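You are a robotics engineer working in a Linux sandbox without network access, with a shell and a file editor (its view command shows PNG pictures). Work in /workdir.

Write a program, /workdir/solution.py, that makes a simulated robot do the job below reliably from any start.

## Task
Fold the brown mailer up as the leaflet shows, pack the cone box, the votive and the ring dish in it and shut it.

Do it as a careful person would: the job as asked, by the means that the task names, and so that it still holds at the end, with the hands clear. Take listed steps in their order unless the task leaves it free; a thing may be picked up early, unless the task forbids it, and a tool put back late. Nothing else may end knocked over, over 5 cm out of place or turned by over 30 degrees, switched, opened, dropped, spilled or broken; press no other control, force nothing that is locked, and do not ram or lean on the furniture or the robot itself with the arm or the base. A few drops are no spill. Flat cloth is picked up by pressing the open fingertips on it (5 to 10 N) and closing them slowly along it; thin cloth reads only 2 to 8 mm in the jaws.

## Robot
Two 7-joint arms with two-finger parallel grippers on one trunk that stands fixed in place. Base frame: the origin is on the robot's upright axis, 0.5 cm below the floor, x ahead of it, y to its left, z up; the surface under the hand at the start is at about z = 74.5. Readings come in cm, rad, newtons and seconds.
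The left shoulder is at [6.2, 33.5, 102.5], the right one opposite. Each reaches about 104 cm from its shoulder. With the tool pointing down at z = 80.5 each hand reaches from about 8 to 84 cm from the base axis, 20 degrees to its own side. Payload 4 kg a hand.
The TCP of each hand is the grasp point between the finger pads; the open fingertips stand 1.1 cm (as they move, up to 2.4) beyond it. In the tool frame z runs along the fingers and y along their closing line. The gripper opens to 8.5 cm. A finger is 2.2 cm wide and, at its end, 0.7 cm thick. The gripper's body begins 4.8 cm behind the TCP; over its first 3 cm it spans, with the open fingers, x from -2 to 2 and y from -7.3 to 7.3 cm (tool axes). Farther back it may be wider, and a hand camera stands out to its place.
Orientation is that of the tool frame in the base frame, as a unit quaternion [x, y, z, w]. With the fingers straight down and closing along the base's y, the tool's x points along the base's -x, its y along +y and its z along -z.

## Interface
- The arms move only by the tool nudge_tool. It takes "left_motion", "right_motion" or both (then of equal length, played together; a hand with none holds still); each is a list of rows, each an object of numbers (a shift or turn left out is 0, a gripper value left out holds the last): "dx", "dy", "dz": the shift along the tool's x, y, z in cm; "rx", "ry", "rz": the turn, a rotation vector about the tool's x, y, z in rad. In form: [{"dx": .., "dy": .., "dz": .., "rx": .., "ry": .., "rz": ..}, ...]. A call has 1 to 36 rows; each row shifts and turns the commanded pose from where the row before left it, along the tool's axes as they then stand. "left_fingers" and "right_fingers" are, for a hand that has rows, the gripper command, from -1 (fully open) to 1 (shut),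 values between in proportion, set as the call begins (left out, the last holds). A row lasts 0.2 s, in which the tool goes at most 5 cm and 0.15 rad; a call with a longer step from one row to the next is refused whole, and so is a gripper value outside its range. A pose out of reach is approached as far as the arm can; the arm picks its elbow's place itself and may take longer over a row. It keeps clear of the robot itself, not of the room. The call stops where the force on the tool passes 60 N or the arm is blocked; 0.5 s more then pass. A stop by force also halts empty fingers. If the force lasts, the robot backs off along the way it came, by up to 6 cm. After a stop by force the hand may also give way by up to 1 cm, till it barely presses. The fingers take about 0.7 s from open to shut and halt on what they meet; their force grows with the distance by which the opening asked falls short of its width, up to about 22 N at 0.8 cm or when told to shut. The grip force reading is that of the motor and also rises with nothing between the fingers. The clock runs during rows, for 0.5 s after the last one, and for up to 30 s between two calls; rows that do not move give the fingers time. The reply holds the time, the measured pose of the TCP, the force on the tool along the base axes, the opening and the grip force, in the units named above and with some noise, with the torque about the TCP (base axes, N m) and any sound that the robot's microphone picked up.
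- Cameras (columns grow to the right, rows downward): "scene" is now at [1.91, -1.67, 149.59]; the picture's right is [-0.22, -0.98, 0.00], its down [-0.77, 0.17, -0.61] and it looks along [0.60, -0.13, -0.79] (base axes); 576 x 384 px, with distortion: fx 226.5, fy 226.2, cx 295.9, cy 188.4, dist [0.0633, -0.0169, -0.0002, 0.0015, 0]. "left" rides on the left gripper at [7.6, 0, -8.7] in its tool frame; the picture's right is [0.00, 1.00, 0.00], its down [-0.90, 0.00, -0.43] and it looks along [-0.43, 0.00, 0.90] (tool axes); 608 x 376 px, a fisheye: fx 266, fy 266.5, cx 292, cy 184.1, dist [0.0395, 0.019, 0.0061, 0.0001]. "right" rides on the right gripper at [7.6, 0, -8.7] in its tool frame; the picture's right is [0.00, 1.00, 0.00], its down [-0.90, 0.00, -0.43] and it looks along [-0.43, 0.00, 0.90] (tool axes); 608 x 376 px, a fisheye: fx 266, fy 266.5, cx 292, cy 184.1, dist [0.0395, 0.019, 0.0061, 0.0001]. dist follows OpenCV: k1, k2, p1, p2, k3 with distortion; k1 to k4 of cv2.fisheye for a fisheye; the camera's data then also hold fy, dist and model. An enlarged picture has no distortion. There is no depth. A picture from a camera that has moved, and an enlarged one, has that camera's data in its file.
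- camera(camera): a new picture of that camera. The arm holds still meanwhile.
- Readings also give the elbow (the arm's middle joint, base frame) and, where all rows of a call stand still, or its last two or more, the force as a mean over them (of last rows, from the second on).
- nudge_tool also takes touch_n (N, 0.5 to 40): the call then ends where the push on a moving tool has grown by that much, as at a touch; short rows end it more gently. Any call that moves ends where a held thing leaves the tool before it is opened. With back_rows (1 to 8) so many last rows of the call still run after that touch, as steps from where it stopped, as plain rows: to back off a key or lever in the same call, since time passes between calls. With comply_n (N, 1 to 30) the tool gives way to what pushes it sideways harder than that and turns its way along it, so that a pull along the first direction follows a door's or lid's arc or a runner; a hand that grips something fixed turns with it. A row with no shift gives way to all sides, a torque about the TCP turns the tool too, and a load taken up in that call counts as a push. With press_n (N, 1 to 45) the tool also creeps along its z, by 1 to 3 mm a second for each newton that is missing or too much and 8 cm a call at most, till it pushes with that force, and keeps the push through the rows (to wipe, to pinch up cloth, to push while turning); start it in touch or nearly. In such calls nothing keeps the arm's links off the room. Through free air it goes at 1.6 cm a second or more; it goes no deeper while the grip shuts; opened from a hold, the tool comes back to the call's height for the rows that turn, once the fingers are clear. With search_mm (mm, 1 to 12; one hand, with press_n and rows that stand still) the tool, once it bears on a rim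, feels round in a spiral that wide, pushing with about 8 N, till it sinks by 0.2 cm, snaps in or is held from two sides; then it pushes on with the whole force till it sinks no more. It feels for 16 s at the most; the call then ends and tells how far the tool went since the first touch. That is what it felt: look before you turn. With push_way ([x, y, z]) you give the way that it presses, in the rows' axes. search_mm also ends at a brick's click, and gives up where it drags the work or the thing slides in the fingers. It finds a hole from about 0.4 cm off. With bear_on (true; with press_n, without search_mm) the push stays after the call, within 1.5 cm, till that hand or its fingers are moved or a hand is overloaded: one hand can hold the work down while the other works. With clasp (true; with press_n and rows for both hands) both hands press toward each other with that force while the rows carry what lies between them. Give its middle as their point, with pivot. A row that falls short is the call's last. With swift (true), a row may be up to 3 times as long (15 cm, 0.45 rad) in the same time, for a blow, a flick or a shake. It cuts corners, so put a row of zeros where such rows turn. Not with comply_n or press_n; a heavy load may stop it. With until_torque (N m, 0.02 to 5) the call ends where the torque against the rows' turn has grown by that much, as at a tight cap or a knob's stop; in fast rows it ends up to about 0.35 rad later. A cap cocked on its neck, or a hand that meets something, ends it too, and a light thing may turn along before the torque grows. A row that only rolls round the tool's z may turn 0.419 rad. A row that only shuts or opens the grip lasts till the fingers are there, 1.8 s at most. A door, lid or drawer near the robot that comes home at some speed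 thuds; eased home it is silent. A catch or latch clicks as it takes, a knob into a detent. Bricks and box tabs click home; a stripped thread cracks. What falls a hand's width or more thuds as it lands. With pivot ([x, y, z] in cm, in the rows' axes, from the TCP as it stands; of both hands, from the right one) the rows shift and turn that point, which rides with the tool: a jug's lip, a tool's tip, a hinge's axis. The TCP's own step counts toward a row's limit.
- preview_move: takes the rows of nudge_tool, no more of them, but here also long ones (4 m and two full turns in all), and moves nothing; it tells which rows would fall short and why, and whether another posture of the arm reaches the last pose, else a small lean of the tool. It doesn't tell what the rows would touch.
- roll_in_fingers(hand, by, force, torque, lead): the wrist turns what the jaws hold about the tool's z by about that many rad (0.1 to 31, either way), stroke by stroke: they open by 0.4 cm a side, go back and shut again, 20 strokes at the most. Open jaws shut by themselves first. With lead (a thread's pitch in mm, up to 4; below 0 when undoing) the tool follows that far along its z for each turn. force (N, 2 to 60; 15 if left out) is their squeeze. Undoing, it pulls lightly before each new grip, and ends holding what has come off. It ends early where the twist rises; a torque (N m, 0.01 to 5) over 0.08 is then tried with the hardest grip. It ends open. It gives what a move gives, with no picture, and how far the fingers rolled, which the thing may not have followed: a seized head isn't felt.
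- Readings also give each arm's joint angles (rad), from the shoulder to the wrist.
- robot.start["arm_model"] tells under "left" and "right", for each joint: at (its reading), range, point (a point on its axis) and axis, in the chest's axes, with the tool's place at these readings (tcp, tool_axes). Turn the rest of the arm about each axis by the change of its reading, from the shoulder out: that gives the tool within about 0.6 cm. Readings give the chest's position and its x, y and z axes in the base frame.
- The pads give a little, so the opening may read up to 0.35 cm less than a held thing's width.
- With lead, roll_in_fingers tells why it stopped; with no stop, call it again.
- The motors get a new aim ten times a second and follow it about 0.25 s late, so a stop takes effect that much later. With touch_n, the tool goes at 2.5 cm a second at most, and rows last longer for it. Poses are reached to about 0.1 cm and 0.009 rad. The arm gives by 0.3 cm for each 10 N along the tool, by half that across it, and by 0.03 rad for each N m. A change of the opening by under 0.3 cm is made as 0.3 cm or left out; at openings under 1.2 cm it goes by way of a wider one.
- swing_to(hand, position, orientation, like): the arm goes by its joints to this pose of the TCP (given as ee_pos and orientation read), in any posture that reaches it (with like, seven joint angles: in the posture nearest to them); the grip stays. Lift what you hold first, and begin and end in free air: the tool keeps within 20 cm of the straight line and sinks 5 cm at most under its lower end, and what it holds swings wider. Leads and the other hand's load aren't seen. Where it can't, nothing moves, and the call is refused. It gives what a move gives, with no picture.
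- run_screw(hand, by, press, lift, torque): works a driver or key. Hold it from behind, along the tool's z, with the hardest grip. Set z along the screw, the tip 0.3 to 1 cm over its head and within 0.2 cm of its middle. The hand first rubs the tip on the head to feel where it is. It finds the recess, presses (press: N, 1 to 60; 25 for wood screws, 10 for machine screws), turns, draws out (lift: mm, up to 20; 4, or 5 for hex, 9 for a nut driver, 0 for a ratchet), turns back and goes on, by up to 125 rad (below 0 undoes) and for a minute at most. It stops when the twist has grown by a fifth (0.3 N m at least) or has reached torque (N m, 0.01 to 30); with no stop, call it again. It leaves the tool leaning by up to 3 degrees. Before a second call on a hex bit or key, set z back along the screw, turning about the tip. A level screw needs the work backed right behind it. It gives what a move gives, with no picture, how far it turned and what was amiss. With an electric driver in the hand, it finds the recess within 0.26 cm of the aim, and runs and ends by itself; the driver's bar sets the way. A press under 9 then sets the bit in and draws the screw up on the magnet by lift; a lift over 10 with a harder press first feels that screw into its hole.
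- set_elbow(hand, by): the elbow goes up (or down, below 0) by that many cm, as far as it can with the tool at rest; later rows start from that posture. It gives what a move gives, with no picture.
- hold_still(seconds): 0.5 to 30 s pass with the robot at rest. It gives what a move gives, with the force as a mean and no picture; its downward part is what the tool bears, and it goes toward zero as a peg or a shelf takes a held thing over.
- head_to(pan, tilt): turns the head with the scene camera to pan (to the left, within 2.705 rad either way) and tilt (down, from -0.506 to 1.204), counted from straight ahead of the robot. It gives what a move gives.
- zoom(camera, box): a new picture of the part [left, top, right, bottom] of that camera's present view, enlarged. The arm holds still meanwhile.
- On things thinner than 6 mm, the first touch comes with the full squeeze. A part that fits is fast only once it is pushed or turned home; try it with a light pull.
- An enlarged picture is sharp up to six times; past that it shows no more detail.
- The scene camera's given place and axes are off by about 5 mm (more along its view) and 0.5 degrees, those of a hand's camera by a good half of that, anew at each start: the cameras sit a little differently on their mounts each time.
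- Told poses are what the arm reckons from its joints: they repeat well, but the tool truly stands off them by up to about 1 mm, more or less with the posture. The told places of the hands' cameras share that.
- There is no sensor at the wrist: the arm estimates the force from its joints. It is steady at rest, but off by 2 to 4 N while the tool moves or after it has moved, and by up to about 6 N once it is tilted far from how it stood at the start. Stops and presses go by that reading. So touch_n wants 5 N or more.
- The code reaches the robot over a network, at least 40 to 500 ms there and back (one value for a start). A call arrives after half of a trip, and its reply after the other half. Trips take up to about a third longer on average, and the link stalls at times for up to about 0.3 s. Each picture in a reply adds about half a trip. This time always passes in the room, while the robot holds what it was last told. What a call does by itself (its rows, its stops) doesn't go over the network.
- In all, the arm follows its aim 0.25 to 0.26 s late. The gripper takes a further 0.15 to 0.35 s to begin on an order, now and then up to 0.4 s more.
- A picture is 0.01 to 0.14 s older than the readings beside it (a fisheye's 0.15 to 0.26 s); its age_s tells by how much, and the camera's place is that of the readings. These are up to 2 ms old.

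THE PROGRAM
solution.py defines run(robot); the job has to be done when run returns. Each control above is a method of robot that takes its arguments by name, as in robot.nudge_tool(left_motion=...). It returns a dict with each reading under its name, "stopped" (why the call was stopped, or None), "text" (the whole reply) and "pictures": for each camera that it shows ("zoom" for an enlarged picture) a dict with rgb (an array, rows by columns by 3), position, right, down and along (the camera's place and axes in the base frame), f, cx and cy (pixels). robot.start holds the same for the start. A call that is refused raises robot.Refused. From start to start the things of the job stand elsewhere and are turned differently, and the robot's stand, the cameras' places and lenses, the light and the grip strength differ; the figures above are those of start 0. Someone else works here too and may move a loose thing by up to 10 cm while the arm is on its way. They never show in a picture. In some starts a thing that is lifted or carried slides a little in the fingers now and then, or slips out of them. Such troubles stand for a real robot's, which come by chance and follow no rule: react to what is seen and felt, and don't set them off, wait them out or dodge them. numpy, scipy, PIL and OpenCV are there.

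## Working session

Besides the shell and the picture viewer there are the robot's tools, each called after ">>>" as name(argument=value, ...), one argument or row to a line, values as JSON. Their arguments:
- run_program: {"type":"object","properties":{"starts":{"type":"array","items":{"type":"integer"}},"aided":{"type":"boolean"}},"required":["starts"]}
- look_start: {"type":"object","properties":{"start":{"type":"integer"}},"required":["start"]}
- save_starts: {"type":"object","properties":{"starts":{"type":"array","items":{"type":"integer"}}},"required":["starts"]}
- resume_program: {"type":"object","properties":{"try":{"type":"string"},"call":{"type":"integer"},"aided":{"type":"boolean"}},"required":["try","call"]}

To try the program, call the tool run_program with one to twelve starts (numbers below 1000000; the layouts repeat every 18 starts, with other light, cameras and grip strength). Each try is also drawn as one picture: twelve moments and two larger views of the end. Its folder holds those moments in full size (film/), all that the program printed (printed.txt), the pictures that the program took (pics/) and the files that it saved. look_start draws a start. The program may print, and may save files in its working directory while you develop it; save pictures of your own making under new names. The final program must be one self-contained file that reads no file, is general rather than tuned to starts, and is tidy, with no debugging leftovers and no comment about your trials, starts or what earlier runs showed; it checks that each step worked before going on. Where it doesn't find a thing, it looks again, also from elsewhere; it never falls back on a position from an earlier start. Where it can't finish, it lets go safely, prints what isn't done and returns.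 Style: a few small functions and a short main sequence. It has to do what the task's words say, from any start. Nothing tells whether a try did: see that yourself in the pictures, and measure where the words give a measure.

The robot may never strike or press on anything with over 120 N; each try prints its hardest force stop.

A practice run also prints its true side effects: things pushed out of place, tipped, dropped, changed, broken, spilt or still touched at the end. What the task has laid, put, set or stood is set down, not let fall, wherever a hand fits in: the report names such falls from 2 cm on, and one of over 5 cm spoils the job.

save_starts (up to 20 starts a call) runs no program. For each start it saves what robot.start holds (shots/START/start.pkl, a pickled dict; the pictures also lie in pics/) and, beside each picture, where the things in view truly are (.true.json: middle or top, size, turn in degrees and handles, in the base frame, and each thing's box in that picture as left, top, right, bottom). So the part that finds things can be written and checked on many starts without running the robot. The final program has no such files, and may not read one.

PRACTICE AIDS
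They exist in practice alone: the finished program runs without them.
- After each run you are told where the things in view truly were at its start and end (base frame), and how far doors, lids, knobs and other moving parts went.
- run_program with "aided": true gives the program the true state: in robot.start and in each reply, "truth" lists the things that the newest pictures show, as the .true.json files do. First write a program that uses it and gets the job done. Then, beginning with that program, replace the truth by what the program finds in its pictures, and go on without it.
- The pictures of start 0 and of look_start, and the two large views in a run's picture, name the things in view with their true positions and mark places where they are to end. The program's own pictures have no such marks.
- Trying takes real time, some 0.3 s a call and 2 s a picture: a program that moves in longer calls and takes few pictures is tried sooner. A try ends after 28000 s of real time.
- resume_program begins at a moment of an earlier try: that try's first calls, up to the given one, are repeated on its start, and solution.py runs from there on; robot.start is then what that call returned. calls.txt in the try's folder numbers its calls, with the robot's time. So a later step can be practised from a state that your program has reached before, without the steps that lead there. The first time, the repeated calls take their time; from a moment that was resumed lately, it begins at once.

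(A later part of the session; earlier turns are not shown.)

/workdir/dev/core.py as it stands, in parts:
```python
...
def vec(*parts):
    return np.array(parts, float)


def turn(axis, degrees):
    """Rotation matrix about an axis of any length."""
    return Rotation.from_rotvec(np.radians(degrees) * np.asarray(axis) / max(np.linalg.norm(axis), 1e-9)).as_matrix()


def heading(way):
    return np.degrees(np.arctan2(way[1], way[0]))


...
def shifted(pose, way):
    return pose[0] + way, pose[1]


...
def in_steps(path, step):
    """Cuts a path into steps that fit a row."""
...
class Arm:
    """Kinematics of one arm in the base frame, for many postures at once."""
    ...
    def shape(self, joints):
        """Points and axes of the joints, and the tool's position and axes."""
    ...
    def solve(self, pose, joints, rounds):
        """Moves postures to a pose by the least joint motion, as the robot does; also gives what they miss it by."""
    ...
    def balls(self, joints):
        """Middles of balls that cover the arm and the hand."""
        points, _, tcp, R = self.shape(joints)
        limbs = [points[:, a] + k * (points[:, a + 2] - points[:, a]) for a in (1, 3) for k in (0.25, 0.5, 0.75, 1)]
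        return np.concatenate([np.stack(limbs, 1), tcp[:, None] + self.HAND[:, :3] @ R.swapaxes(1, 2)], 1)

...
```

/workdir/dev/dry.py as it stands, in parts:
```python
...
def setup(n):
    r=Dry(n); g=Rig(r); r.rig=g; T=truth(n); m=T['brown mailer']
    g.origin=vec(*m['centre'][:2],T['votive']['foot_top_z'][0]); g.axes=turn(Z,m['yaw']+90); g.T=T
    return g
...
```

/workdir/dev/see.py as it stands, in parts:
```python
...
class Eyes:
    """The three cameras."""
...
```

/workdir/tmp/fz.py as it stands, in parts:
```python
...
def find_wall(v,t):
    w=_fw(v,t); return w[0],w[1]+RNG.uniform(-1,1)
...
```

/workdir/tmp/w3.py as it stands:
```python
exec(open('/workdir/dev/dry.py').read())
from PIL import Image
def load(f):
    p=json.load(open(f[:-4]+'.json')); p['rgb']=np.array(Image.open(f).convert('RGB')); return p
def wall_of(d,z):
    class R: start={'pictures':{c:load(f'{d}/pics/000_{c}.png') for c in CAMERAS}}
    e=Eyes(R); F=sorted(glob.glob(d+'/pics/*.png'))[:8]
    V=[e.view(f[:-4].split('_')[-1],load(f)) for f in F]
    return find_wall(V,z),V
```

```bash
cd /workdir && python3 - <<'E'
exec(open('/workdir/tmp/w3.py').read())
g=setup(206); g.wall=(Y,-50.); g.origin,g.axes=vec(49,-15.4,73.39),turn(Z,-10.5); g.travel=27; A=g.arms['right']
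Q=np.array([[-0.41,0.23,-0.58,1.72,-2.84,-1.31,1.15],[-0.28,0.49,-0.46,2.04,-2.60,-0.79,0.86],[-0.20,1.01,-0.51,0.98,-2.71,-1.42,-0.11],[-0.21,1.11,-0.50,1.06,-2.67,-1.25,-0.14],[-0.29,0.99,-0.53,1.06,-2.68,-1.39,0.00]])
P=list(zip(*A.shape(Q)[2:])); corner=shifted(P[2],g.axes@vec(0,-6.7,0))
q=Q[:1]
for name,path in (('461',[P[0],P[1]]),('corner',[P[1],corner]),('462',[corner,P[2]]),('465',[P[2],P[3]]),('478',[P[3],P[2],P[4]])):
    for p in in_steps(path,4): q,m=A.solve(p,q,2)
    b=A.balls(q)[0]; print(name,q[0].round(2),b[3].round(),(b@g.wall[0]-g.wall[1]-Arm.RADII-Arm.CORNERS).min().round(1))
for n in (206,8,80,116,26):
    e=Eyes(setup(n).robot); w=find_wall(e.first,73.39); print(n,heading(w[0])-90,w[1])
E
grep -h "leant" runs/09[13]*/log.txt runs/08[67]*/log.txt | sort | uniq -c | sort -rn | head -5;  grep -l "leant" runs/09[13]*/log.txt runs/08[67]*/log.txt; sed -n 40,47p runs/093_start206/log.txt | cut -c1-140
```

```text
461 [-0.29  0.49 -0.47  2.04 -2.59 -0.79  0.85] [ 25. -39. 140.] 1.3
corner [-0.18  0.94 -0.18  1.04 -2.96 -1.35  0.14] [ 39. -40. 127.] 0.8
462 [-0.08  0.96 -0.18  0.99 -2.97 -1.38  0.04] [ 40. -36. 127.] 4.3
465 [-0.08  1.06 -0.18  1.07 -2.96 -1.2   0.03] [ 43. -36. 123.] 4.0
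478 [-0.15  0.94 -0.19  1.07 -2.95 -1.34  0.16] [ 39. -39. 127.] 1.8
206 0.0 -49.5
8 -1.0 -48.600010222667905
80 0.0 -50.5
116 0.0 -49.5
26 1.0 -51.39125984176147
      3    ! the left forearm leant on something, up to 41 N
      2    ! the right upper arm leant on something, up to 18 N
      1    ! the right upper arm leant on something, up to 9 N
      1    ! the right upper arm leant on something, up to 57 N | stopped in row 2 (right hand): the arm was blocked (upper arm on something outside); the commanded pose is now the measured one
      1    ! the right upper arm leant on something, up to 55 N | stopped in row 13 (right hand): the arm was blocked (upper arm on something outside); the commanded pose is now the measured one
runs/093_start206/log.txt
runs/086_start72/log.txt
runs/086_start80/log.txt
34 park S r[0.8,-16.0,21.4]w0.00/24 F[-2,1,-1]
35 park S r[0.0,-22.0,22.0]w0.00/24 F[-1,1,-0]
36 park  r[0.1,-22.0,22.0]w0.00/23 F[-0,-1,1]
  search flat mailer [33.   -9.   73.39] 0.79
   room 1.3 3 [ 0.44  0.43  0.3   2.44 -1.66  0.7  -0.49] 
40 hold_down S r[0.8,-13.5,19.3]w0.00/24 F[-3,1,2] M=0.0,0.0,0.2y0t0
41 hold_down S r[2.1,-5.3,15.3]w0.00/24 F[-1,0,2]
42 hold_down S r[3.4,2.6,11.0]w0.00/23 F[-1,1,2]
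```

```bash
cd /workdir; wc -l dev/core.py dev/see.py dev/fold.py dev/pack.py dev/main.py; cat dev/core.py
```

```text
  322 dev/core.py
  169 dev/see.py
  282 dev/fold.py
   73 dev/pack.py
  249 dev/main.py
 1095 total
import re
from collections import namedtuple
from contextlib import suppress
from itertools import product

import cv2
import numpy as np
from scipy import ndimage
from scipy.spatial.distance import cdist
from scipy.spatial.transform import Rotation

X, Y, Z = np.eye(3)
SIDE = {"left": 1, "right": -1}
OTHER = {"left": "right", "right": "left"}


class Trouble(Exception):
    """A step could not be done."""


# ---------------------------------------------------------------- poses

def vec(*parts):
    return np.array(parts, float)


def turn(axis, degrees):
    """Rotation matrix about an axis of any length."""
    return Rotation.from_rotvec(np.radians(degrees) * np.asarray(axis) / max(np.linalg.norm(axis), 1e-9)).as_matrix()


def heading(way):
    return np.degrees(np.arctan2(way[1], way[0]))


def tool(spin, u=0.0, v=0.0):
    """Fingers down, spun about the vertical, with the wrist leaning toward u and v (degrees)."""
    return turn(np.cross(Z, [u, v, 0]), np.hypot(u, v)) @ turn(Z, spin) @ np.diag([-1.0, 1, -1])


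def tip_offset(axes, gap, facing=None):
    """From the TCP to the middle of the fingertips, or to their working edge that faces a given way."""
    x, y, _ = (0, 0, 0) if facing is None else np.asarray(facing) @ axes
    edge = (1.1 * np.sign(x), 0) if abs(x) > abs(y) else (0, -gap / 2 * np.sign(y))
    return axes @ vec(*edge, np.sqrt(5.75 ** 2 - (gap / 2 - 0.57) ** 2) - 3.31)


def tips_at(point, axes, gap=0.0, facing=None):
    return np.asarray(point, float) - tip_offset(axes, gap, facing), axes


def shifted(pose, way):
    return pose[0] + way, pose[1]


def carried(frame, pose):
    """A pose that is given within a frame, as seen from outside it."""
    return frame[0] + frame[1] @ pose[0], frame[1] @ pose[1]


def in_steps(path, step):
    """Cuts a path into steps that fit a row."""
    way = [path[0]]
    for (p, R), (q, S) in zip(path, path[1:]):
        r = Rotation.from_matrix(R.T @ S).as_rotvec()
        count = 1 + int(max(np.linalg.norm(q - p) / step, np.linalg.norm(r) / 0.14))
        way += [(p + k * (q - p), R @ Rotation.from_rotvec(k * r).as_matrix()) for k in np.arange(1, count + 1) / count]
    return way


def rows(poses):
    """Rows for nudge_tool that lead from each pose to the next."""
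    steps = [np.r_[R.T @ (q - p), Rotation.from_matrix(R.T @ S).as_rotvec()] for (p, R), (q, S) in zip(poses, poses[1:])]
    return [dict(zip(("dx", "dy", "dz", "rx", "ry", "rz"), step.tolist())) for step in steps]


# ---------------------------------------------------------------- arms

class Arm:
    """Kinematics of one arm in the base frame, for many postures at once."""

    HAND = np.array([(0, 0, -22, 4), (0, 0, -13, 4.2), (5, 2.5, -15, 2.8), (5, -2.5, -15, 2.8), (8, 0, -10, 2.2),
                     (-4, 0, -10, 2.3), (0, 4.8, -6, 2.3), (0, -4.8, -6, 2.3), (0, 0, 0, 2.4)])
    RADII = np.r_[[5.5] * 4, [5] * 4, HAND[:, 3]]
    CORNERS = np.r_[1, 2, 3, 4, 3, 2, 2, 2, 0 * HAND[:, 3]]  # how far the joints' housings may stand out of the balls

    def __init__(self, model, chest):
        self.model, self.chest = {key: np.array(value) for key, value in model.items()}, chest

    def shape(self, joints):
        """Points and axes of the joints, and the tool's position and axes."""
        R, t, points, axes = np.tile(np.eye(3), (len(joints), 1, 1)), self.chest, [], []
        for point, axis, angle in zip(self.model["point"], self.model["axis"], (joints - self.model["at"]).T):
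            points.append(R @ point + t)
            axes.append(R @ axis)
            R = R @ Rotation.from_rotvec(np.outer(angle, axis)).as_matrix()
            t = points[-1] - R @ point
        return np.stack(points, 1), np.stack(axes, 1), R @ self.model["tcp"] + t, R @ self.model["tool_axes"].T

    def solve(self, pose, joints, rounds):
        """Moves postures to a pose by the least joint motion, as the robot does; also gives what they miss it by."""
        for _ in range(rounds):
            points, axes, tcp, R = self.shape(joints)
            miss = np.hstack([(pose[0] - tcp) / 30, Rotation.from_matrix(pose[1] @ R.swapaxes(1, 2)).as_rotvec()])
            J = np.concatenate([np.cross(axes, tcp[:, None] - points) / 30, axes], 2)
            step = (J @ np.linalg.solve(J.swapaxes(1, 2) @ J + 1e-4 * np.eye(6), miss[..., None]))[..., 0]
            joints = joints + step / np.maximum(1, np.abs(step).max(1, keepdims=True) / 0.4)
        return joints, np.linalg.norm(miss, axis=1)

    def balls(self, joints):
        """Middles of balls that cover the arm and the hand."""
        points, _, tcp, R = self.shape(joints)
        limbs = [points[:, a] + k * (points[:, a + 2] - points[:, a]) for a in (1, 3) for k in (0.25, 0.5, 0.75, 1)]
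        return np.concatenate([np.stack(limbs, 1), tcp[:, None] + self.HAND[:, :3] @ R.swapaxes(1, 2)], 1)

    def play(self, joints):
        """How far the joints are from their ends."""
        return np.minimum(joints - self.model["range"][:, 0], self.model["range"][:, 1] - joints).min(1)


class Rig:
    """The robot, driven in the mailer's frame: u toward the lid, v to the left, z up from the table."""

    def __init__(self, robot):
        self.robot, self.state = robot, robot.start
        self.arms = {hand: Arm(robot.start["arm_model"][hand], vec(*robot.start["chest position"])) for hand in SIDE}
        self.origin, self.axes = vec(50, 0, 74.5), np.eye(3)
        self.aim = {hand: self.reading(hand) for hand in SIDE}
        self.holder, self.clicks = None, 0
        self.wall = Y, -100.0
        self.travel = 11.0

    def reading(self, hand):
        return vec(*self.state[hand + "_ee_pos"]), Rotation.from_quat(self.state[hand + "_orientation"]).as_matrix()

    def joints(self, hand):
        return np.array([self.state[hand + "_joint angles"]])

    def to_base(self, pose):
        return carried((self.origin, self.axes), pose)

    def to_frame(self, pose):
        return self.axes.T @ (pose[0] - self.origin), self.axes.T @ pose[1]

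    def pose(self, hand):
        return self.to_frame(self.reading(hand))

    def gap(self, hand):
        return self.state[hand + "_gripper_width"]

    def holds(self, hand, newtons=3.5):
        return self.gap(hand) > 0.12 and self.state[hand + "_grasp_force"] > newtons

    def tip(self, hand, facing=None):
        position, axes = self.pose(hand)
        return position + tip_offset(axes, self.gap(hand), facing)

    def force(self, hand):
        return self.axes.T @ self.state[hand + "_contact_force"]

    def ride(self, hand):
        """From now on the frame goes along with this hand, which holds the mailer."""
        self.holder = hand and (hand, self.tip(hand), self.pose(hand)[1][:, 1])

    def place(self, pose):
        """Sets the frame to the mailer's pose as seen."""
        self.origin, self.axes = pose
        self.ride(self.holder and self.holder[0])

    def take(self, reply):
        self.state = reply
        self.clicks += reply["text"].count("click")
        if self.holder:
            hand, tip, across = self.holder
            self.axes = self.axes @ turn(Z, np.degrees(np.arcsin(np.cross(across, self.pose(hand)[1][:, 1])[2])))
            self.origin[:2] += (self.axes @ (self.tip(hand) - tip))[:2]

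    def go(self, hand, path, step, **options):
        """Runs a hand through poses and gives why it stopped early; card that flicks past the fingers or jolts the holder doesn't count."""
        path = [self.to_base(pose) for pose in path]
        for _ in range(20):
            way = in_steps([self.aim[hand], *path], step)
            self.take(self.robot.nudge_tool(**{hand + "_motion": rows(way[:37])}, **options))
            why = "out of reach" if "out of reach" in self.state["text"] else self.state["stopped"]
            hitch = re.search(rf"row (\d+).*(left the tool|{OTHER[hand]} hand.: the force)", self.state["text"])
            self.aim[hand] = self.reading(hand) if why else way[:37][-1]
            path = way[int(hitch[1]) if hitch else 37:]
            if hitch and self.holder and "force" in hitch[2]:
                self.bear(self.holder[0], 35)
            if not hitch and (why or not path):
                break
        return why

    def move(self, hand, *path, step=4.5, **options):
        why = self.go(hand, path, step, **options)
        if why:
            raise Trouble(f"the {hand} hand was stopped: {why}")

    def touch(self, hand, way, newtons=5.0, step=0.12):
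        """Feels along `way`; tells whether the hand met something."""
        return "force" in (self.go(hand, [shifted(self.to_frame(self.aim[hand]), way)], step, touch_n=newtons) or "")

    def shift(self, hand, way, **options):
        self.move(hand, shifted(self.to_frame(self.aim[hand]), way), **options)

    def rise(self, hand):
        """Draws the hand straight up until its fingertips are at the travelling height."""
        if self.tip(hand)[2] < self.travel - 0.5:
            self.move(hand, self.above(self.pose(hand)))

    def grip(self, hand, gap):
        self.take(self.robot.nudge_tool(**{hand + "_motion": [{"dz": 0.0}], hand + "_fingers": max(-1.0, float(1 - gap / 4.25))}))

    def squeeze(self, hand, first, last, enough):
        """Closes in small steps from one opening toward another; tells whether it was enough."""
        for gap in np.arange(first, last, -0.32):
            self.grip(hand, gap)
            if enough():
                return True
        return False

    def pinch(self, hand):
        self.grip(hand, 0)
        if not self.holds(hand):
            raise Trouble(f"the {hand} hand missed the card")

    def press(self, hand, newtons):
        """Pushes down in small steps until the hand feels this force."""
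        for _ in range(16):
            if np.linalg.norm(self.force(hand)) < newtons:
                self.go(hand, [shifted(self.to_frame(self.aim[hand]), -0.3 * Z)], 0.2)

    def bear(self, hand, newtons):
        """Presses down and keeps doing so; the frame then goes along with this hand."""
        down = self.aim[hand][1].T @ -Z
        self.take(self.robot.nudge_tool(**{hand + "_motion": [{"dz": 0.0}] * 4}, press_n=newtons, bear_on=True, push_way=down.tolist()))
        self.aim[hand] = self.reading(hand)[0] - 0.04 * newtons * Z, self.aim[hand][1]
        self.ride(hand)

    def wait(self, seconds):
        self.take(self.robot.hold_still(seconds=seconds))

    def room(self, hand, joints):
        """How far postures keep from the wall, the robot's trunk and shoulder, the other arm and the joints' ends (cm)."""
        arm, other = self.arms[hand], OTHER[hand]
        balls, others = arm.balls(joints), self.arms[other].balls(self.joints(other))[0]
        (x, y, z), shoulder = balls.transpose(2, 0, 1), arm.model["point"][0]
        gaps = [balls @ self.wall[0] - self.wall[1] - Arm.CORNERS, np.hypot(x + 2, y) - 8, np.maximum(x - 14, z - 90),
                np.where(Arm.RADII < 5, np.hypot(x - shoulder[0], y - shoulder[1]) - 9, np.inf),
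                (cdist(balls.reshape(-1, 3), others) - Arm.RADII).min(1).reshape(x.shape) - 1]
        return np.minimum((np.min(gaps, 0) - Arm.RADII).min(1), 25 * arm.play(joints))

    def follow(self, hand, path, joints):
        """The room and the wrist's bend at each step, as rows lead postures down to a path, along it and up again."""
        rooms, bends = [], []
        for pose in in_steps([self.above(path[0]), *path, self.above(path[-1])], 4.0):
            joints, miss = self.arms[hand].solve(self.to_base(pose), joints, 2)
            rooms.append(np.minimum(self.room(hand, joints), np.where(miss < 0.05, np.inf, -2 * np.tanh(5 * miss))))
            bends.append(np.abs(joints[:, 5]))
        return rooms, bends

    def route(self, hand, path, stoop=0.0):
        """The postures by which to swing to a path so that the arm has most room there and along it, and that room."""
        arm, now, here, there = self.arms[hand], self.joints(hand), self.reading(hand)[0], self.to_base(self.above(path[0]))
        aim = -SIDE[hand] * np.radians(heading(there[0] - arm.model["point"][1]))
        seeds = vec(aim, 0.6, 0, 1.5, 0, 0.8, 0) + np.random.default_rng(0).uniform(-1, 1, (150, 7)) * (1.2, 0.6, 1.5, 0.5, 2, 1, 3)
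        joints = (arm.solve(there, np.vstack([now, seeds]), 25)[0] + np.pi) % (2 * np.pi) - np.pi
        change, route, (rooms, bends) = joints - now, [], self.follow(hand, path, joints)
        for k in np.arange(1, 13) / 12:
            position = here + k * (there[0] - here)
            between, miss = arm.solve((position, arm.shape(now + k * change)[3]), now + k * change, 3)
            sound = (miss < 0.02) & (arm.balls(between)[..., 2].min(1) > position[2] - 1) & (np.abs(joints[:, 1]) >= stoop)
            rooms.append(np.where(sound, self.room(hand, between) + max(0, 3 - self.room(hand, now)[0]), -20))
            route.append(between)
        cost = np.abs(joints[:, 2] + 0.2) + 0.3 * np.abs(change[:, :6]).max(1) + (joints[:, 5] < 0)
        cramp = np.interp(rooms, [-20, -0.2, 0, 2, 7], [99, 20, 7, 2, 0])
        best = np.argmin(cost + cramp.max(0) + cramp.mean(0) + np.interp(np.min(bends, 0), [0, 0.3], [8, 0]))
        stride = 12 // min(4, 1 + int(np.abs(change[best, :6]).max() / 0.5))
        return np.array(route)[stride - 1::stride, best], np.min(rooms, 0)[best]

    def roomy(self, hand, paths, ample=1.0):
        """The first of several paths that leaves the arm ample room, else the best of them."""
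        rooms = []
        while len(rooms) < len(paths) and max(rooms, default=0) < ample:
            rooms.append(self.route(hand, paths[len(rooms)])[1])
        return paths[np.argmax(rooms)]

    def above(self, pose):
        return shifted(pose, max(0.0, self.travel - pose[0][2] - tip_offset(pose[1], 0)[2]) * Z)

    def swing(self, hand, route):
        """Goes through postures by the joints, or by rows where the robot finds no such way."""
        for joints, position, axes in zip(route, *self.arms[hand].shape(route)[2:]):
            try:
                self.take(self.robot.swing_to(hand=hand, position=position.tolist(), like=joints.tolist(),
                                              orientation=Rotation.from_matrix(axes).as_quat().tolist()))
            except self.robot.Refused:
                self.move(hand, self.to_frame((position, axes)))
            self.aim[hand] = self.reading(hand)
            if "left the tool" not in (self.state["stopped"] or "left the tool"):
                raise Trouble(f"the {hand} arm was stopped: {self.state['stopped']}")

    def unwind(self, hand):
        """Brings an arm whose shoulder is bent over backward into the usual posture."""
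        now = self.joints(hand)[0]
        if now[1] < 0:
            self.swing(hand, np.linspace(now, [0.1, 0.1, 0, 1.7, 0, 1.35, now[6]], 4)[1:])

    def reach(self, hand, gap, *path):
        """Brings the hand over the work to the first pose of a path, in a posture that suits the rest of it."""
        self.rise(hand)
        if abs(self.gap(hand) - gap) > 0.15:
            self.grip(hand, gap)
        for stoop in (0, 0.08):  # with the upper arm bolt upright, a swing may end in another posture than asked
            route, room = self.route(hand, path, stoop)
            log('   room %.1f' % room, len(route), route[-1], 'STOOP' if stoop else '')
            if room < -3:
                raise Trouble(f"the {hand} arm has no room for its next move")
            self.swing(hand, route)
            if abs(route[-1][1]) > 0.08 or np.min(self.follow(hand, path, self.joints(hand))[0]) > min(0, room - 1):
                break
        self.move(hand, self.above(path[0]), path[0])
```

```bash
cd /workdir; cat dev/fold.py
```

```text
# ---------------------------------------------------------------- folding

CREASE_TIME = 5.0
LEANS = 0, -8, 8, -16, -24, -32
HINGE_Z, WALL_U, WALL_V, EAR_V, HEIGHT, EAR = 0.15, 6.15, 9.58, 9.25, 6.11, 5.55
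LID_HINGE, FLAP_HINGE = vec(6.2, 0, 6.26), vec(6.45, 0, 18.15)


def outward(hand, **lean):
    """Fingers closing along u, the camera on the hand's own side."""
    return tool(180 + 90 * SIDE[hand], **lean)


def park(rig, hand, ahead=0, wide=0):
    """Takes a hand aside, from where its camera sees the mailer and that side of the table, or tilted to look farther out."""
    side = SIDE[hand]
    places = [[tips_at((ahead + u, v * side, rig.travel + 2), tool(180 - 90 * side, u, (v - 10 - wide) * side))]
              for v in (22, 17) for u in (0, -8, 8, -16)]
    rig.reach(hand, 0, *rig.roomy(hand, places, 3))


def hold_down(rig, hand):
    """Pins the flat blank to the table with the shut fingers."""
    v, lean = (1.5, 25) if hand == "left" else (2.6, -38)
    pins = [[tips_at((3.5, v, 1.8), turn(Z, a * SIDE[hand]) @ outward(hand, v=lean))] for a in (0, -15, 15, 30)]
    rig.reach(hand, 0, *rig.roomy(hand, pins))
    if not rig.touch(hand, -2 * Z):
        raise Trouble("the blank was not felt")
    rig.bear(hand, 42)


def hold_wall(rig, hand, u, v, axes, top=(0, 0, 0), spot=None):
    """Holds the mailer by an upright panel, whose top may stand off its foot, and presses it on the table."""
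    way = [tips_at(point, axes, 0.3) for point in (vec(u, v, 5) + top, (u, v, 2.8), (u, v, 1.3))]
    drawn = carried(rig.to_frame(spot), way[2]) if spot else way[2]
    rig.reach(hand, 3.5, *rig.roomy(hand, [[*way, drawn], [*way, (way[2][0], drawn[1])]]))
    rig.move(hand, way[1])
    rig.grip(hand, 1.3)
    rig.move(hand, way[2])
    rig.touch(hand, -1.5 * Z)
    rig.pinch(hand)
    rig.bear(hand, 30)


def let_go(rig, hand, gap=0.0, away=None):
    if rig.holder and rig.holder[0] == hand:
        rig.ride(None)
    rig.move(hand, rig.pose(hand))
    rig.grip(hand, gap)
    if away:
        rig.move(hand, away, step=0.7)
    rig.rise(hand)


def on_flap(hinge, out, degrees, radius):
    """A point on the back of a flap that is raised by this angle."""
    a = np.radians(degrees)
    return hinge + radius * (np.cos(a) * out + np.sin(a) * Z) + HINGE_Z * (np.sin(a) * out - np.cos(a) * Z)


def pry(rig, hand, hinge, out, length, newtons, then):
    """Lifts a flat flap by its edge with the side of the shut fingers, so that it stays partly up."""
    def finger(degrees, off, up=0.0):
        return tips_at(on_flap(hinge, out, degrees, length) + off * out + up * Z, then[0][1], 0, -out)

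    rig.reach(hand, 0, finger(0, -2.2, 1), finger(0, 0.8), finger(52, -1), *then[::4])
    rig.move(hand, finger(0, 0.8, 0.7), step=0.6)
    idle = rig.force(hand)
    rig.touch(hand, -1.3 * Z)
    table, bite = np.clip(rig.tip(hand)[2], -0.2, 0.2), 0.15
    rig.move(hand, finger(0, 0.7, table + 0.06), finger(0, -bite, table + 0.06), step=0.15)
    length = (rig.tip(hand, -out) - hinge) @ out
    rig.move(hand, finger(0, 0.15, table + 0.06), finger(0, 0.1, table - 0.12), finger(0, -bite, table - 0.08), step=0.1)
    for _ in range(8):
        missing = newtons - (rig.force(hand) - idle) @ out
        log('  edge %.2f z %.2f bite %.2f missing %.1f' % ((rig.tip(hand, -out) - hinge) @ out - length, rig.tip(hand)[2] - table, bite, missing))
        if missing < 1.5:
            break
        bite = min(bite + 0.5, bite + missing / 20, newtons / 8)
        rig.move(hand, finger(0, -bite, table - 0.05), step=0.1)
    more = max(0.35, 0.55 * bite)
    rig.move(hand, *[finger(a, -bite - more * min(1, a / 10), table) for a in 52 * np.linspace(0.1, 1, 20) ** 2])
    rig.wait(1.5)
    rig.move(hand, finger(42, 1.3), finger(20, 1.2))


def behind(hinge, out, length, axes, degrees):
    """The shut fingers pushing on the back of a flap that is raised by this angle."""
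    if degrees < 90:
        point = on_flap(hinge, out, degrees, length - 0.25) - np.interp(degrees, [50, 90], [1.5, 1.0]) * Z
    else:
        point = on_flap(hinge, out, degrees, length - 1.2)
    return tips_at(point, axes, 0, -out)


def crease(rig, hand, way, out):
    """Follows a flap round, holds it there till the crease has set, and lets it back."""
    rig.move(hand, shifted(way[0], 1.4 * out), *way)
    rig.wait(CREASE_TIME)
    back = way[:len(way) // 3:-2]
    rig.move(hand, *back, shifted(back[-1], 1.5 * out))
    rig.rise(hand)


def fold_front_wall(rig, hand):
    side = SIDE[hand]
    way = [behind(vec(-WALL_U, 6.5 * side, HINGE_Z), -X, HEIGHT, tool(180, v=10 * side), a) for a in range(20, 143, 4)]
    pry(rig, hand, vec(-WALL_U, 2 * side, HINGE_Z), -X, HEIGHT, 18, way)
    crease(rig, hand, way, -X)


def fold_front_ear(rig, hand):
    """Sweeps an ear of the standing front wall round into the box, creases it and sets the wall up again."""
    side = SIDE[hand]

    def finger(degrees):
        a = np.radians(degrees)
        axes = tool(90 + 90 * side, -15 * np.cos(a), 15 * side * max(0, np.sin(a)))
        return tips_at((-6.5 + 4.7 * np.sin(a), side * (EAR_V + 4.7 * np.cos(a)), 2), axes)

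    way = [finger(a) for a in range(-60, 136, 5)]
    rig.reach(hand, 0, *way[::3])
    rig.move(hand, *way)
    rig.wait(CREASE_TIME)
    rig.move(hand, *way[:20:-2])
    rig.reach(hand, 0, tips_at((-9.5, 6 * side, 5), tool(180), 0, X))
    rig.shift(hand, 3.2 * X)
    rig.shift(hand, -2.5 * X, step=0.15)
    rig.rise(hand)


def fold_back_ear(rig, hand):
    out = SIDE[hand] * Y
    hinge = vec(8.8, 0, HINGE_Z) + EAR_V * out
    way = rig.roomy(hand, [[behind(hinge, out, EAR, outward(hand, u=lean), a) for a in range(20, 157, 4)] for lean in LEANS])
    pry(rig, hand, hinge, out, EAR, 6, way)
    crease(rig, hand, way, out)


def crease_side(rig, hand):
    """Pries a side's inner wall off the table and creases the outer wall, which then stands half up."""
    out = SIDE[hand] * Y
    arc = (7.5, 11, 14.5, 17.6, 19.3, 20.8, 22), (10.1, 9.7, 8.3, 6, 3, 0.9, 0.6)
    way = [tips_at(v * out + (-1, 0, np.interp(v, *arc)), tool(270), 0, -out) for v in np.linspace(22, 7.5, 30)]
    pry(rig, hand, vec(-1, 0, HINGE_Z) + (WALL_V + 6.3) * out, out, 6.27, 10, way)
    crease(rig, hand, way, out)


def raise_back_wall(rig, hand):
    """Takes the back wall by the corner of its ear, turns it up until the ear meets the floor, and eases it back a little."""
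    def grasp(degrees, lean):
        axes = tool(0, u=lean + 15 - degrees / 4.5)
        return tips_at(hinge + turn(Y, -degrees) @ vec(3.8, 0, 5.0) + 0.6 * axes[:, 2], axes)

    hinge, ease = vec(WALL_U, SIDE[hand] * EAR_V, HINGE_Z), turn(Y, 4.5)
    way = rig.roomy(hand, [[grasp(a, lean) for a in range(0, 89, 2)] for lean in LEANS])
    rig.reach(hand, 3, *way[::11])
    rig.pinch(hand)
    rig.move(hand, *way)
    rig.travel = 27
    for _ in range(16):
        rest = vec(0.8, hinge[1], 1.6) - rig.tip(hand)
        if rest[2] < -0.7 and rig.force(hand)[2] < 38:
            rig.shift(hand, 0.4 * rest / np.linalg.norm(rest), step=0.2)
    rig.move(hand, carried((hinge - ease @ hinge, ease), rig.pose(hand)))
    if rig.tip(hand)[2] > 4.2 or not rig.holds(hand):
        raise Trouble("the back wall did not come up")


def roll_side(rig, hand):
    """Stands a side up, sharpens its inner crease by a squeeze, and rolls the inner wall over the ears."""
    def finger(v, z, gap, lean=15):
        return tips_at((np.interp(lean, [15, 36], [-1.5, 2.5]), SIDE[hand] * v, z), tool(180, u=-lean), gap, SIDE[hand] * Y)

    def sweep(gap, first, *last):
        return [finger(v, z, gap) for v, z in (first, (17, 8.3), (11, 8.0), (8, 7.8), (6.2, 7.4), (5.7, 6.5), *last)]

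    bend, sharpen, roll = sweep(0, (21, 5.5), (5.7, 5), (5.7, 13)), sweep(6.4, (17, 13), (4, 4), (4, 2.4)), sweep(5.8, (17, 13), (5.7, 5.5))
    closing = (5.4, 5.2, 4.8, 15), (5.4, 3.6, 4.1, 15), (6.4, 2.6, 3.2, 20), (7.4, 2.2, 2.2, 36), (8.2, 1.8, 1.4, 36)
    home, away = finger(8.55, 1.5, 1.4, 36), finger(7.7, 8, 3)
    rig.reach(hand, 0, *bend, *sharpen, *roll, finger(*closing[1]), home, away)
    rig.move(hand, *bend, step=0.7)
    rig.grip(hand, 6.4)
    rig.move(hand, *sharpen, step=0.7)
    slack = rig.gap(hand)
    rig.squeeze(hand, 6.1, 5, lambda: rig.gap(hand) < slack - 0.15)
    rig.grip(hand, 8.2)
    rig.shift(hand, 10.5 * Z)
    rig.grip(hand, 5.8)
    rig.move(hand, *roll, step=0.7)
    for v, z, gap, lean in closing:
        rig.move(hand, finger(v, z, gap, lean), step=0.7)
        rig.grip(hand, gap)
        if rig.gap(hand) > gap + 1.2 or rig.force(hand)[2] > 14:
            break
    else:
        rig.move(hand, home, step=0.3)
        press_tabs(rig, hand)
    let_go(rig, hand, rig.gap(hand) + 2, away)


def press_tabs(rig, hand):
    """Presses the double wall down with the palm while the fingers by turns squeeze it and ease off, till both tabs click."""
    for gap in [0.65, 1.35] * 5 + [0.65]:
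        rig.grip(hand, gap)
        if rig.gap(hand) < 1.5:
            rig.press(hand, 43)
            rig.press(hand, 0 if rig.clicks > 1 else 49)
        rig.wait(2)
        if rig.clicks > 1:
            break


def fold_flap(rig, hand):
    """Turns the tuck flap over by its side edge, then presses it on, leaving it the spring that will hold the lid shut."""
    def grasp(degrees, v=5.9):
        R = turn(Y, -degrees)
        return tips_at(FLAP_HINGE + R @ vec(0, v, 3.8), R @ tool(270, v=87))

    away = grasp(65, 12), tips_at((4, 12, 27), outward(hand, v=25))
    rig.reach(hand, 4, tips_at((6, 14, 27), outward(hand, v=30)), grasp(0, 12), grasp(0), grasp(55), grasp(110), *away)
    rig.move(hand, grasp(0, 12), grasp(0))
    rig.pinch(hand)
    rig.move(hand, *[grasp(a) for a in range(5, 111, 5)])
    rig.wait(CREASE_TIME)
    rig.pinch(hand)
    rig.move(hand, *[grasp(a) for a in range(105, 64, -10)])
    rig.grip(hand, 3)
    rig.move(hand, *away)
    way = [tips_at(FLAP_HINGE + (-ahead, 3, up), outward(hand, v=25)) for ahead, up in ((4.6, 3), (4.6, -2), (3.5, -3.3))]
    rig.reach(hand, 0, *way)
    rig.move(hand, *way, step=0.7)
    rig.wait(CREASE_TIME)
    rig.move(hand, *way[::-1], step=0.7)
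    rig.travel = 21.5


def fold_wing(rig, hand):
    """Sweeps a wing of the standing lid round until it lies against the lid."""
    side = SIDE[hand]

    def finger(degrees):
        u, v = np.interp(degrees, [60, 110, 175], [9, -5, -30]), np.interp(degrees, [60, 140], [14, 26])
        point = vec(6.3, 8.5 * side, 8.6) + turn(Z, side * degrees) @ vec(1.25, 2.6 * side, 0)
        return tips_at(point, tool(180 + side * min(degrees, 115), u, side * v))

    way = [finger(a) for a in range(-30, 176, 5)]
    rig.reach(hand, 0, tips_at((10, 11 * side, 19), tool(180 - 30 * side, -5, 14 * side)), *way[::5], way[19])
    rig.move(hand, *way)
    rig.wait(CREASE_TIME)
    rig.move(hand, *way[:18:-2])
    park(rig, hand)


def tip_lid(rig, hand):
    """Tips the lid forward by its ridge, so that it stays leaning."""
    way = [tips_at(LID_HINGE + turn(Y, -a) @ vec(0.1, 0, 11.2), outward(hand, v=8 * SIDE[hand]), 1.6) for a in range(0, 61, 2)]
    rig.reach(hand, 1.6, shifted(way[0], 2 * Z), way[-1])
    rig.move(hand, *way, step=0.5)
    rig.wait(CREASE_TIME)
    rig.grip(hand, 8.5)


def shut_lid(rig, hand):
    """Presses the leaning lid home with one finger while the other steers the flap in; ends looking across the lid."""
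    def straddle(degrees, gap, lean=0):
        return tips_at(LID_HINGE + turn(Y, -degrees) @ vec(HINGE_Z, 0, 5.5), outward(hand, u=lean, v=8 * SIDE[hand]), gap, -X)

    onto = tips_at((0.5, 0, 18.5), outward(hand), 8), straddle(24, 8, 20), straddle(35, 8, 20), straddle(47, 8, 9)
    stages = (49, 6.8, 7), (53, 5.8, -5), (62, 5.8, -14), (71, 5.8, -14), (74, 6.6, -11), (77, 7.4, -6), (81, 8.5, 0)
    away = shifted(straddle(81, 8.5), 6 * Z), tips_at((-3.5, 13 * SIDE[hand], 13), outward(hand, v=25 * SIDE[hand]), 8.5)
    rig.reach(hand, 8, *onto, straddle(*stages[3]), straddle(90, 8.5), *away)
    rig.move(hand, *onto, step=0.5)
    for degrees, gap, lean in stages:
        rig.move(hand, straddle(degrees, gap, lean), step=0.3)
        rig.grip(hand, gap)
    rig.press(hand, 24)
    rig.wait(2 * CREASE_TIME)
    rig.move(hand, straddle(81, 8.5), step=0.15)
    rig.move(hand, *away)
```

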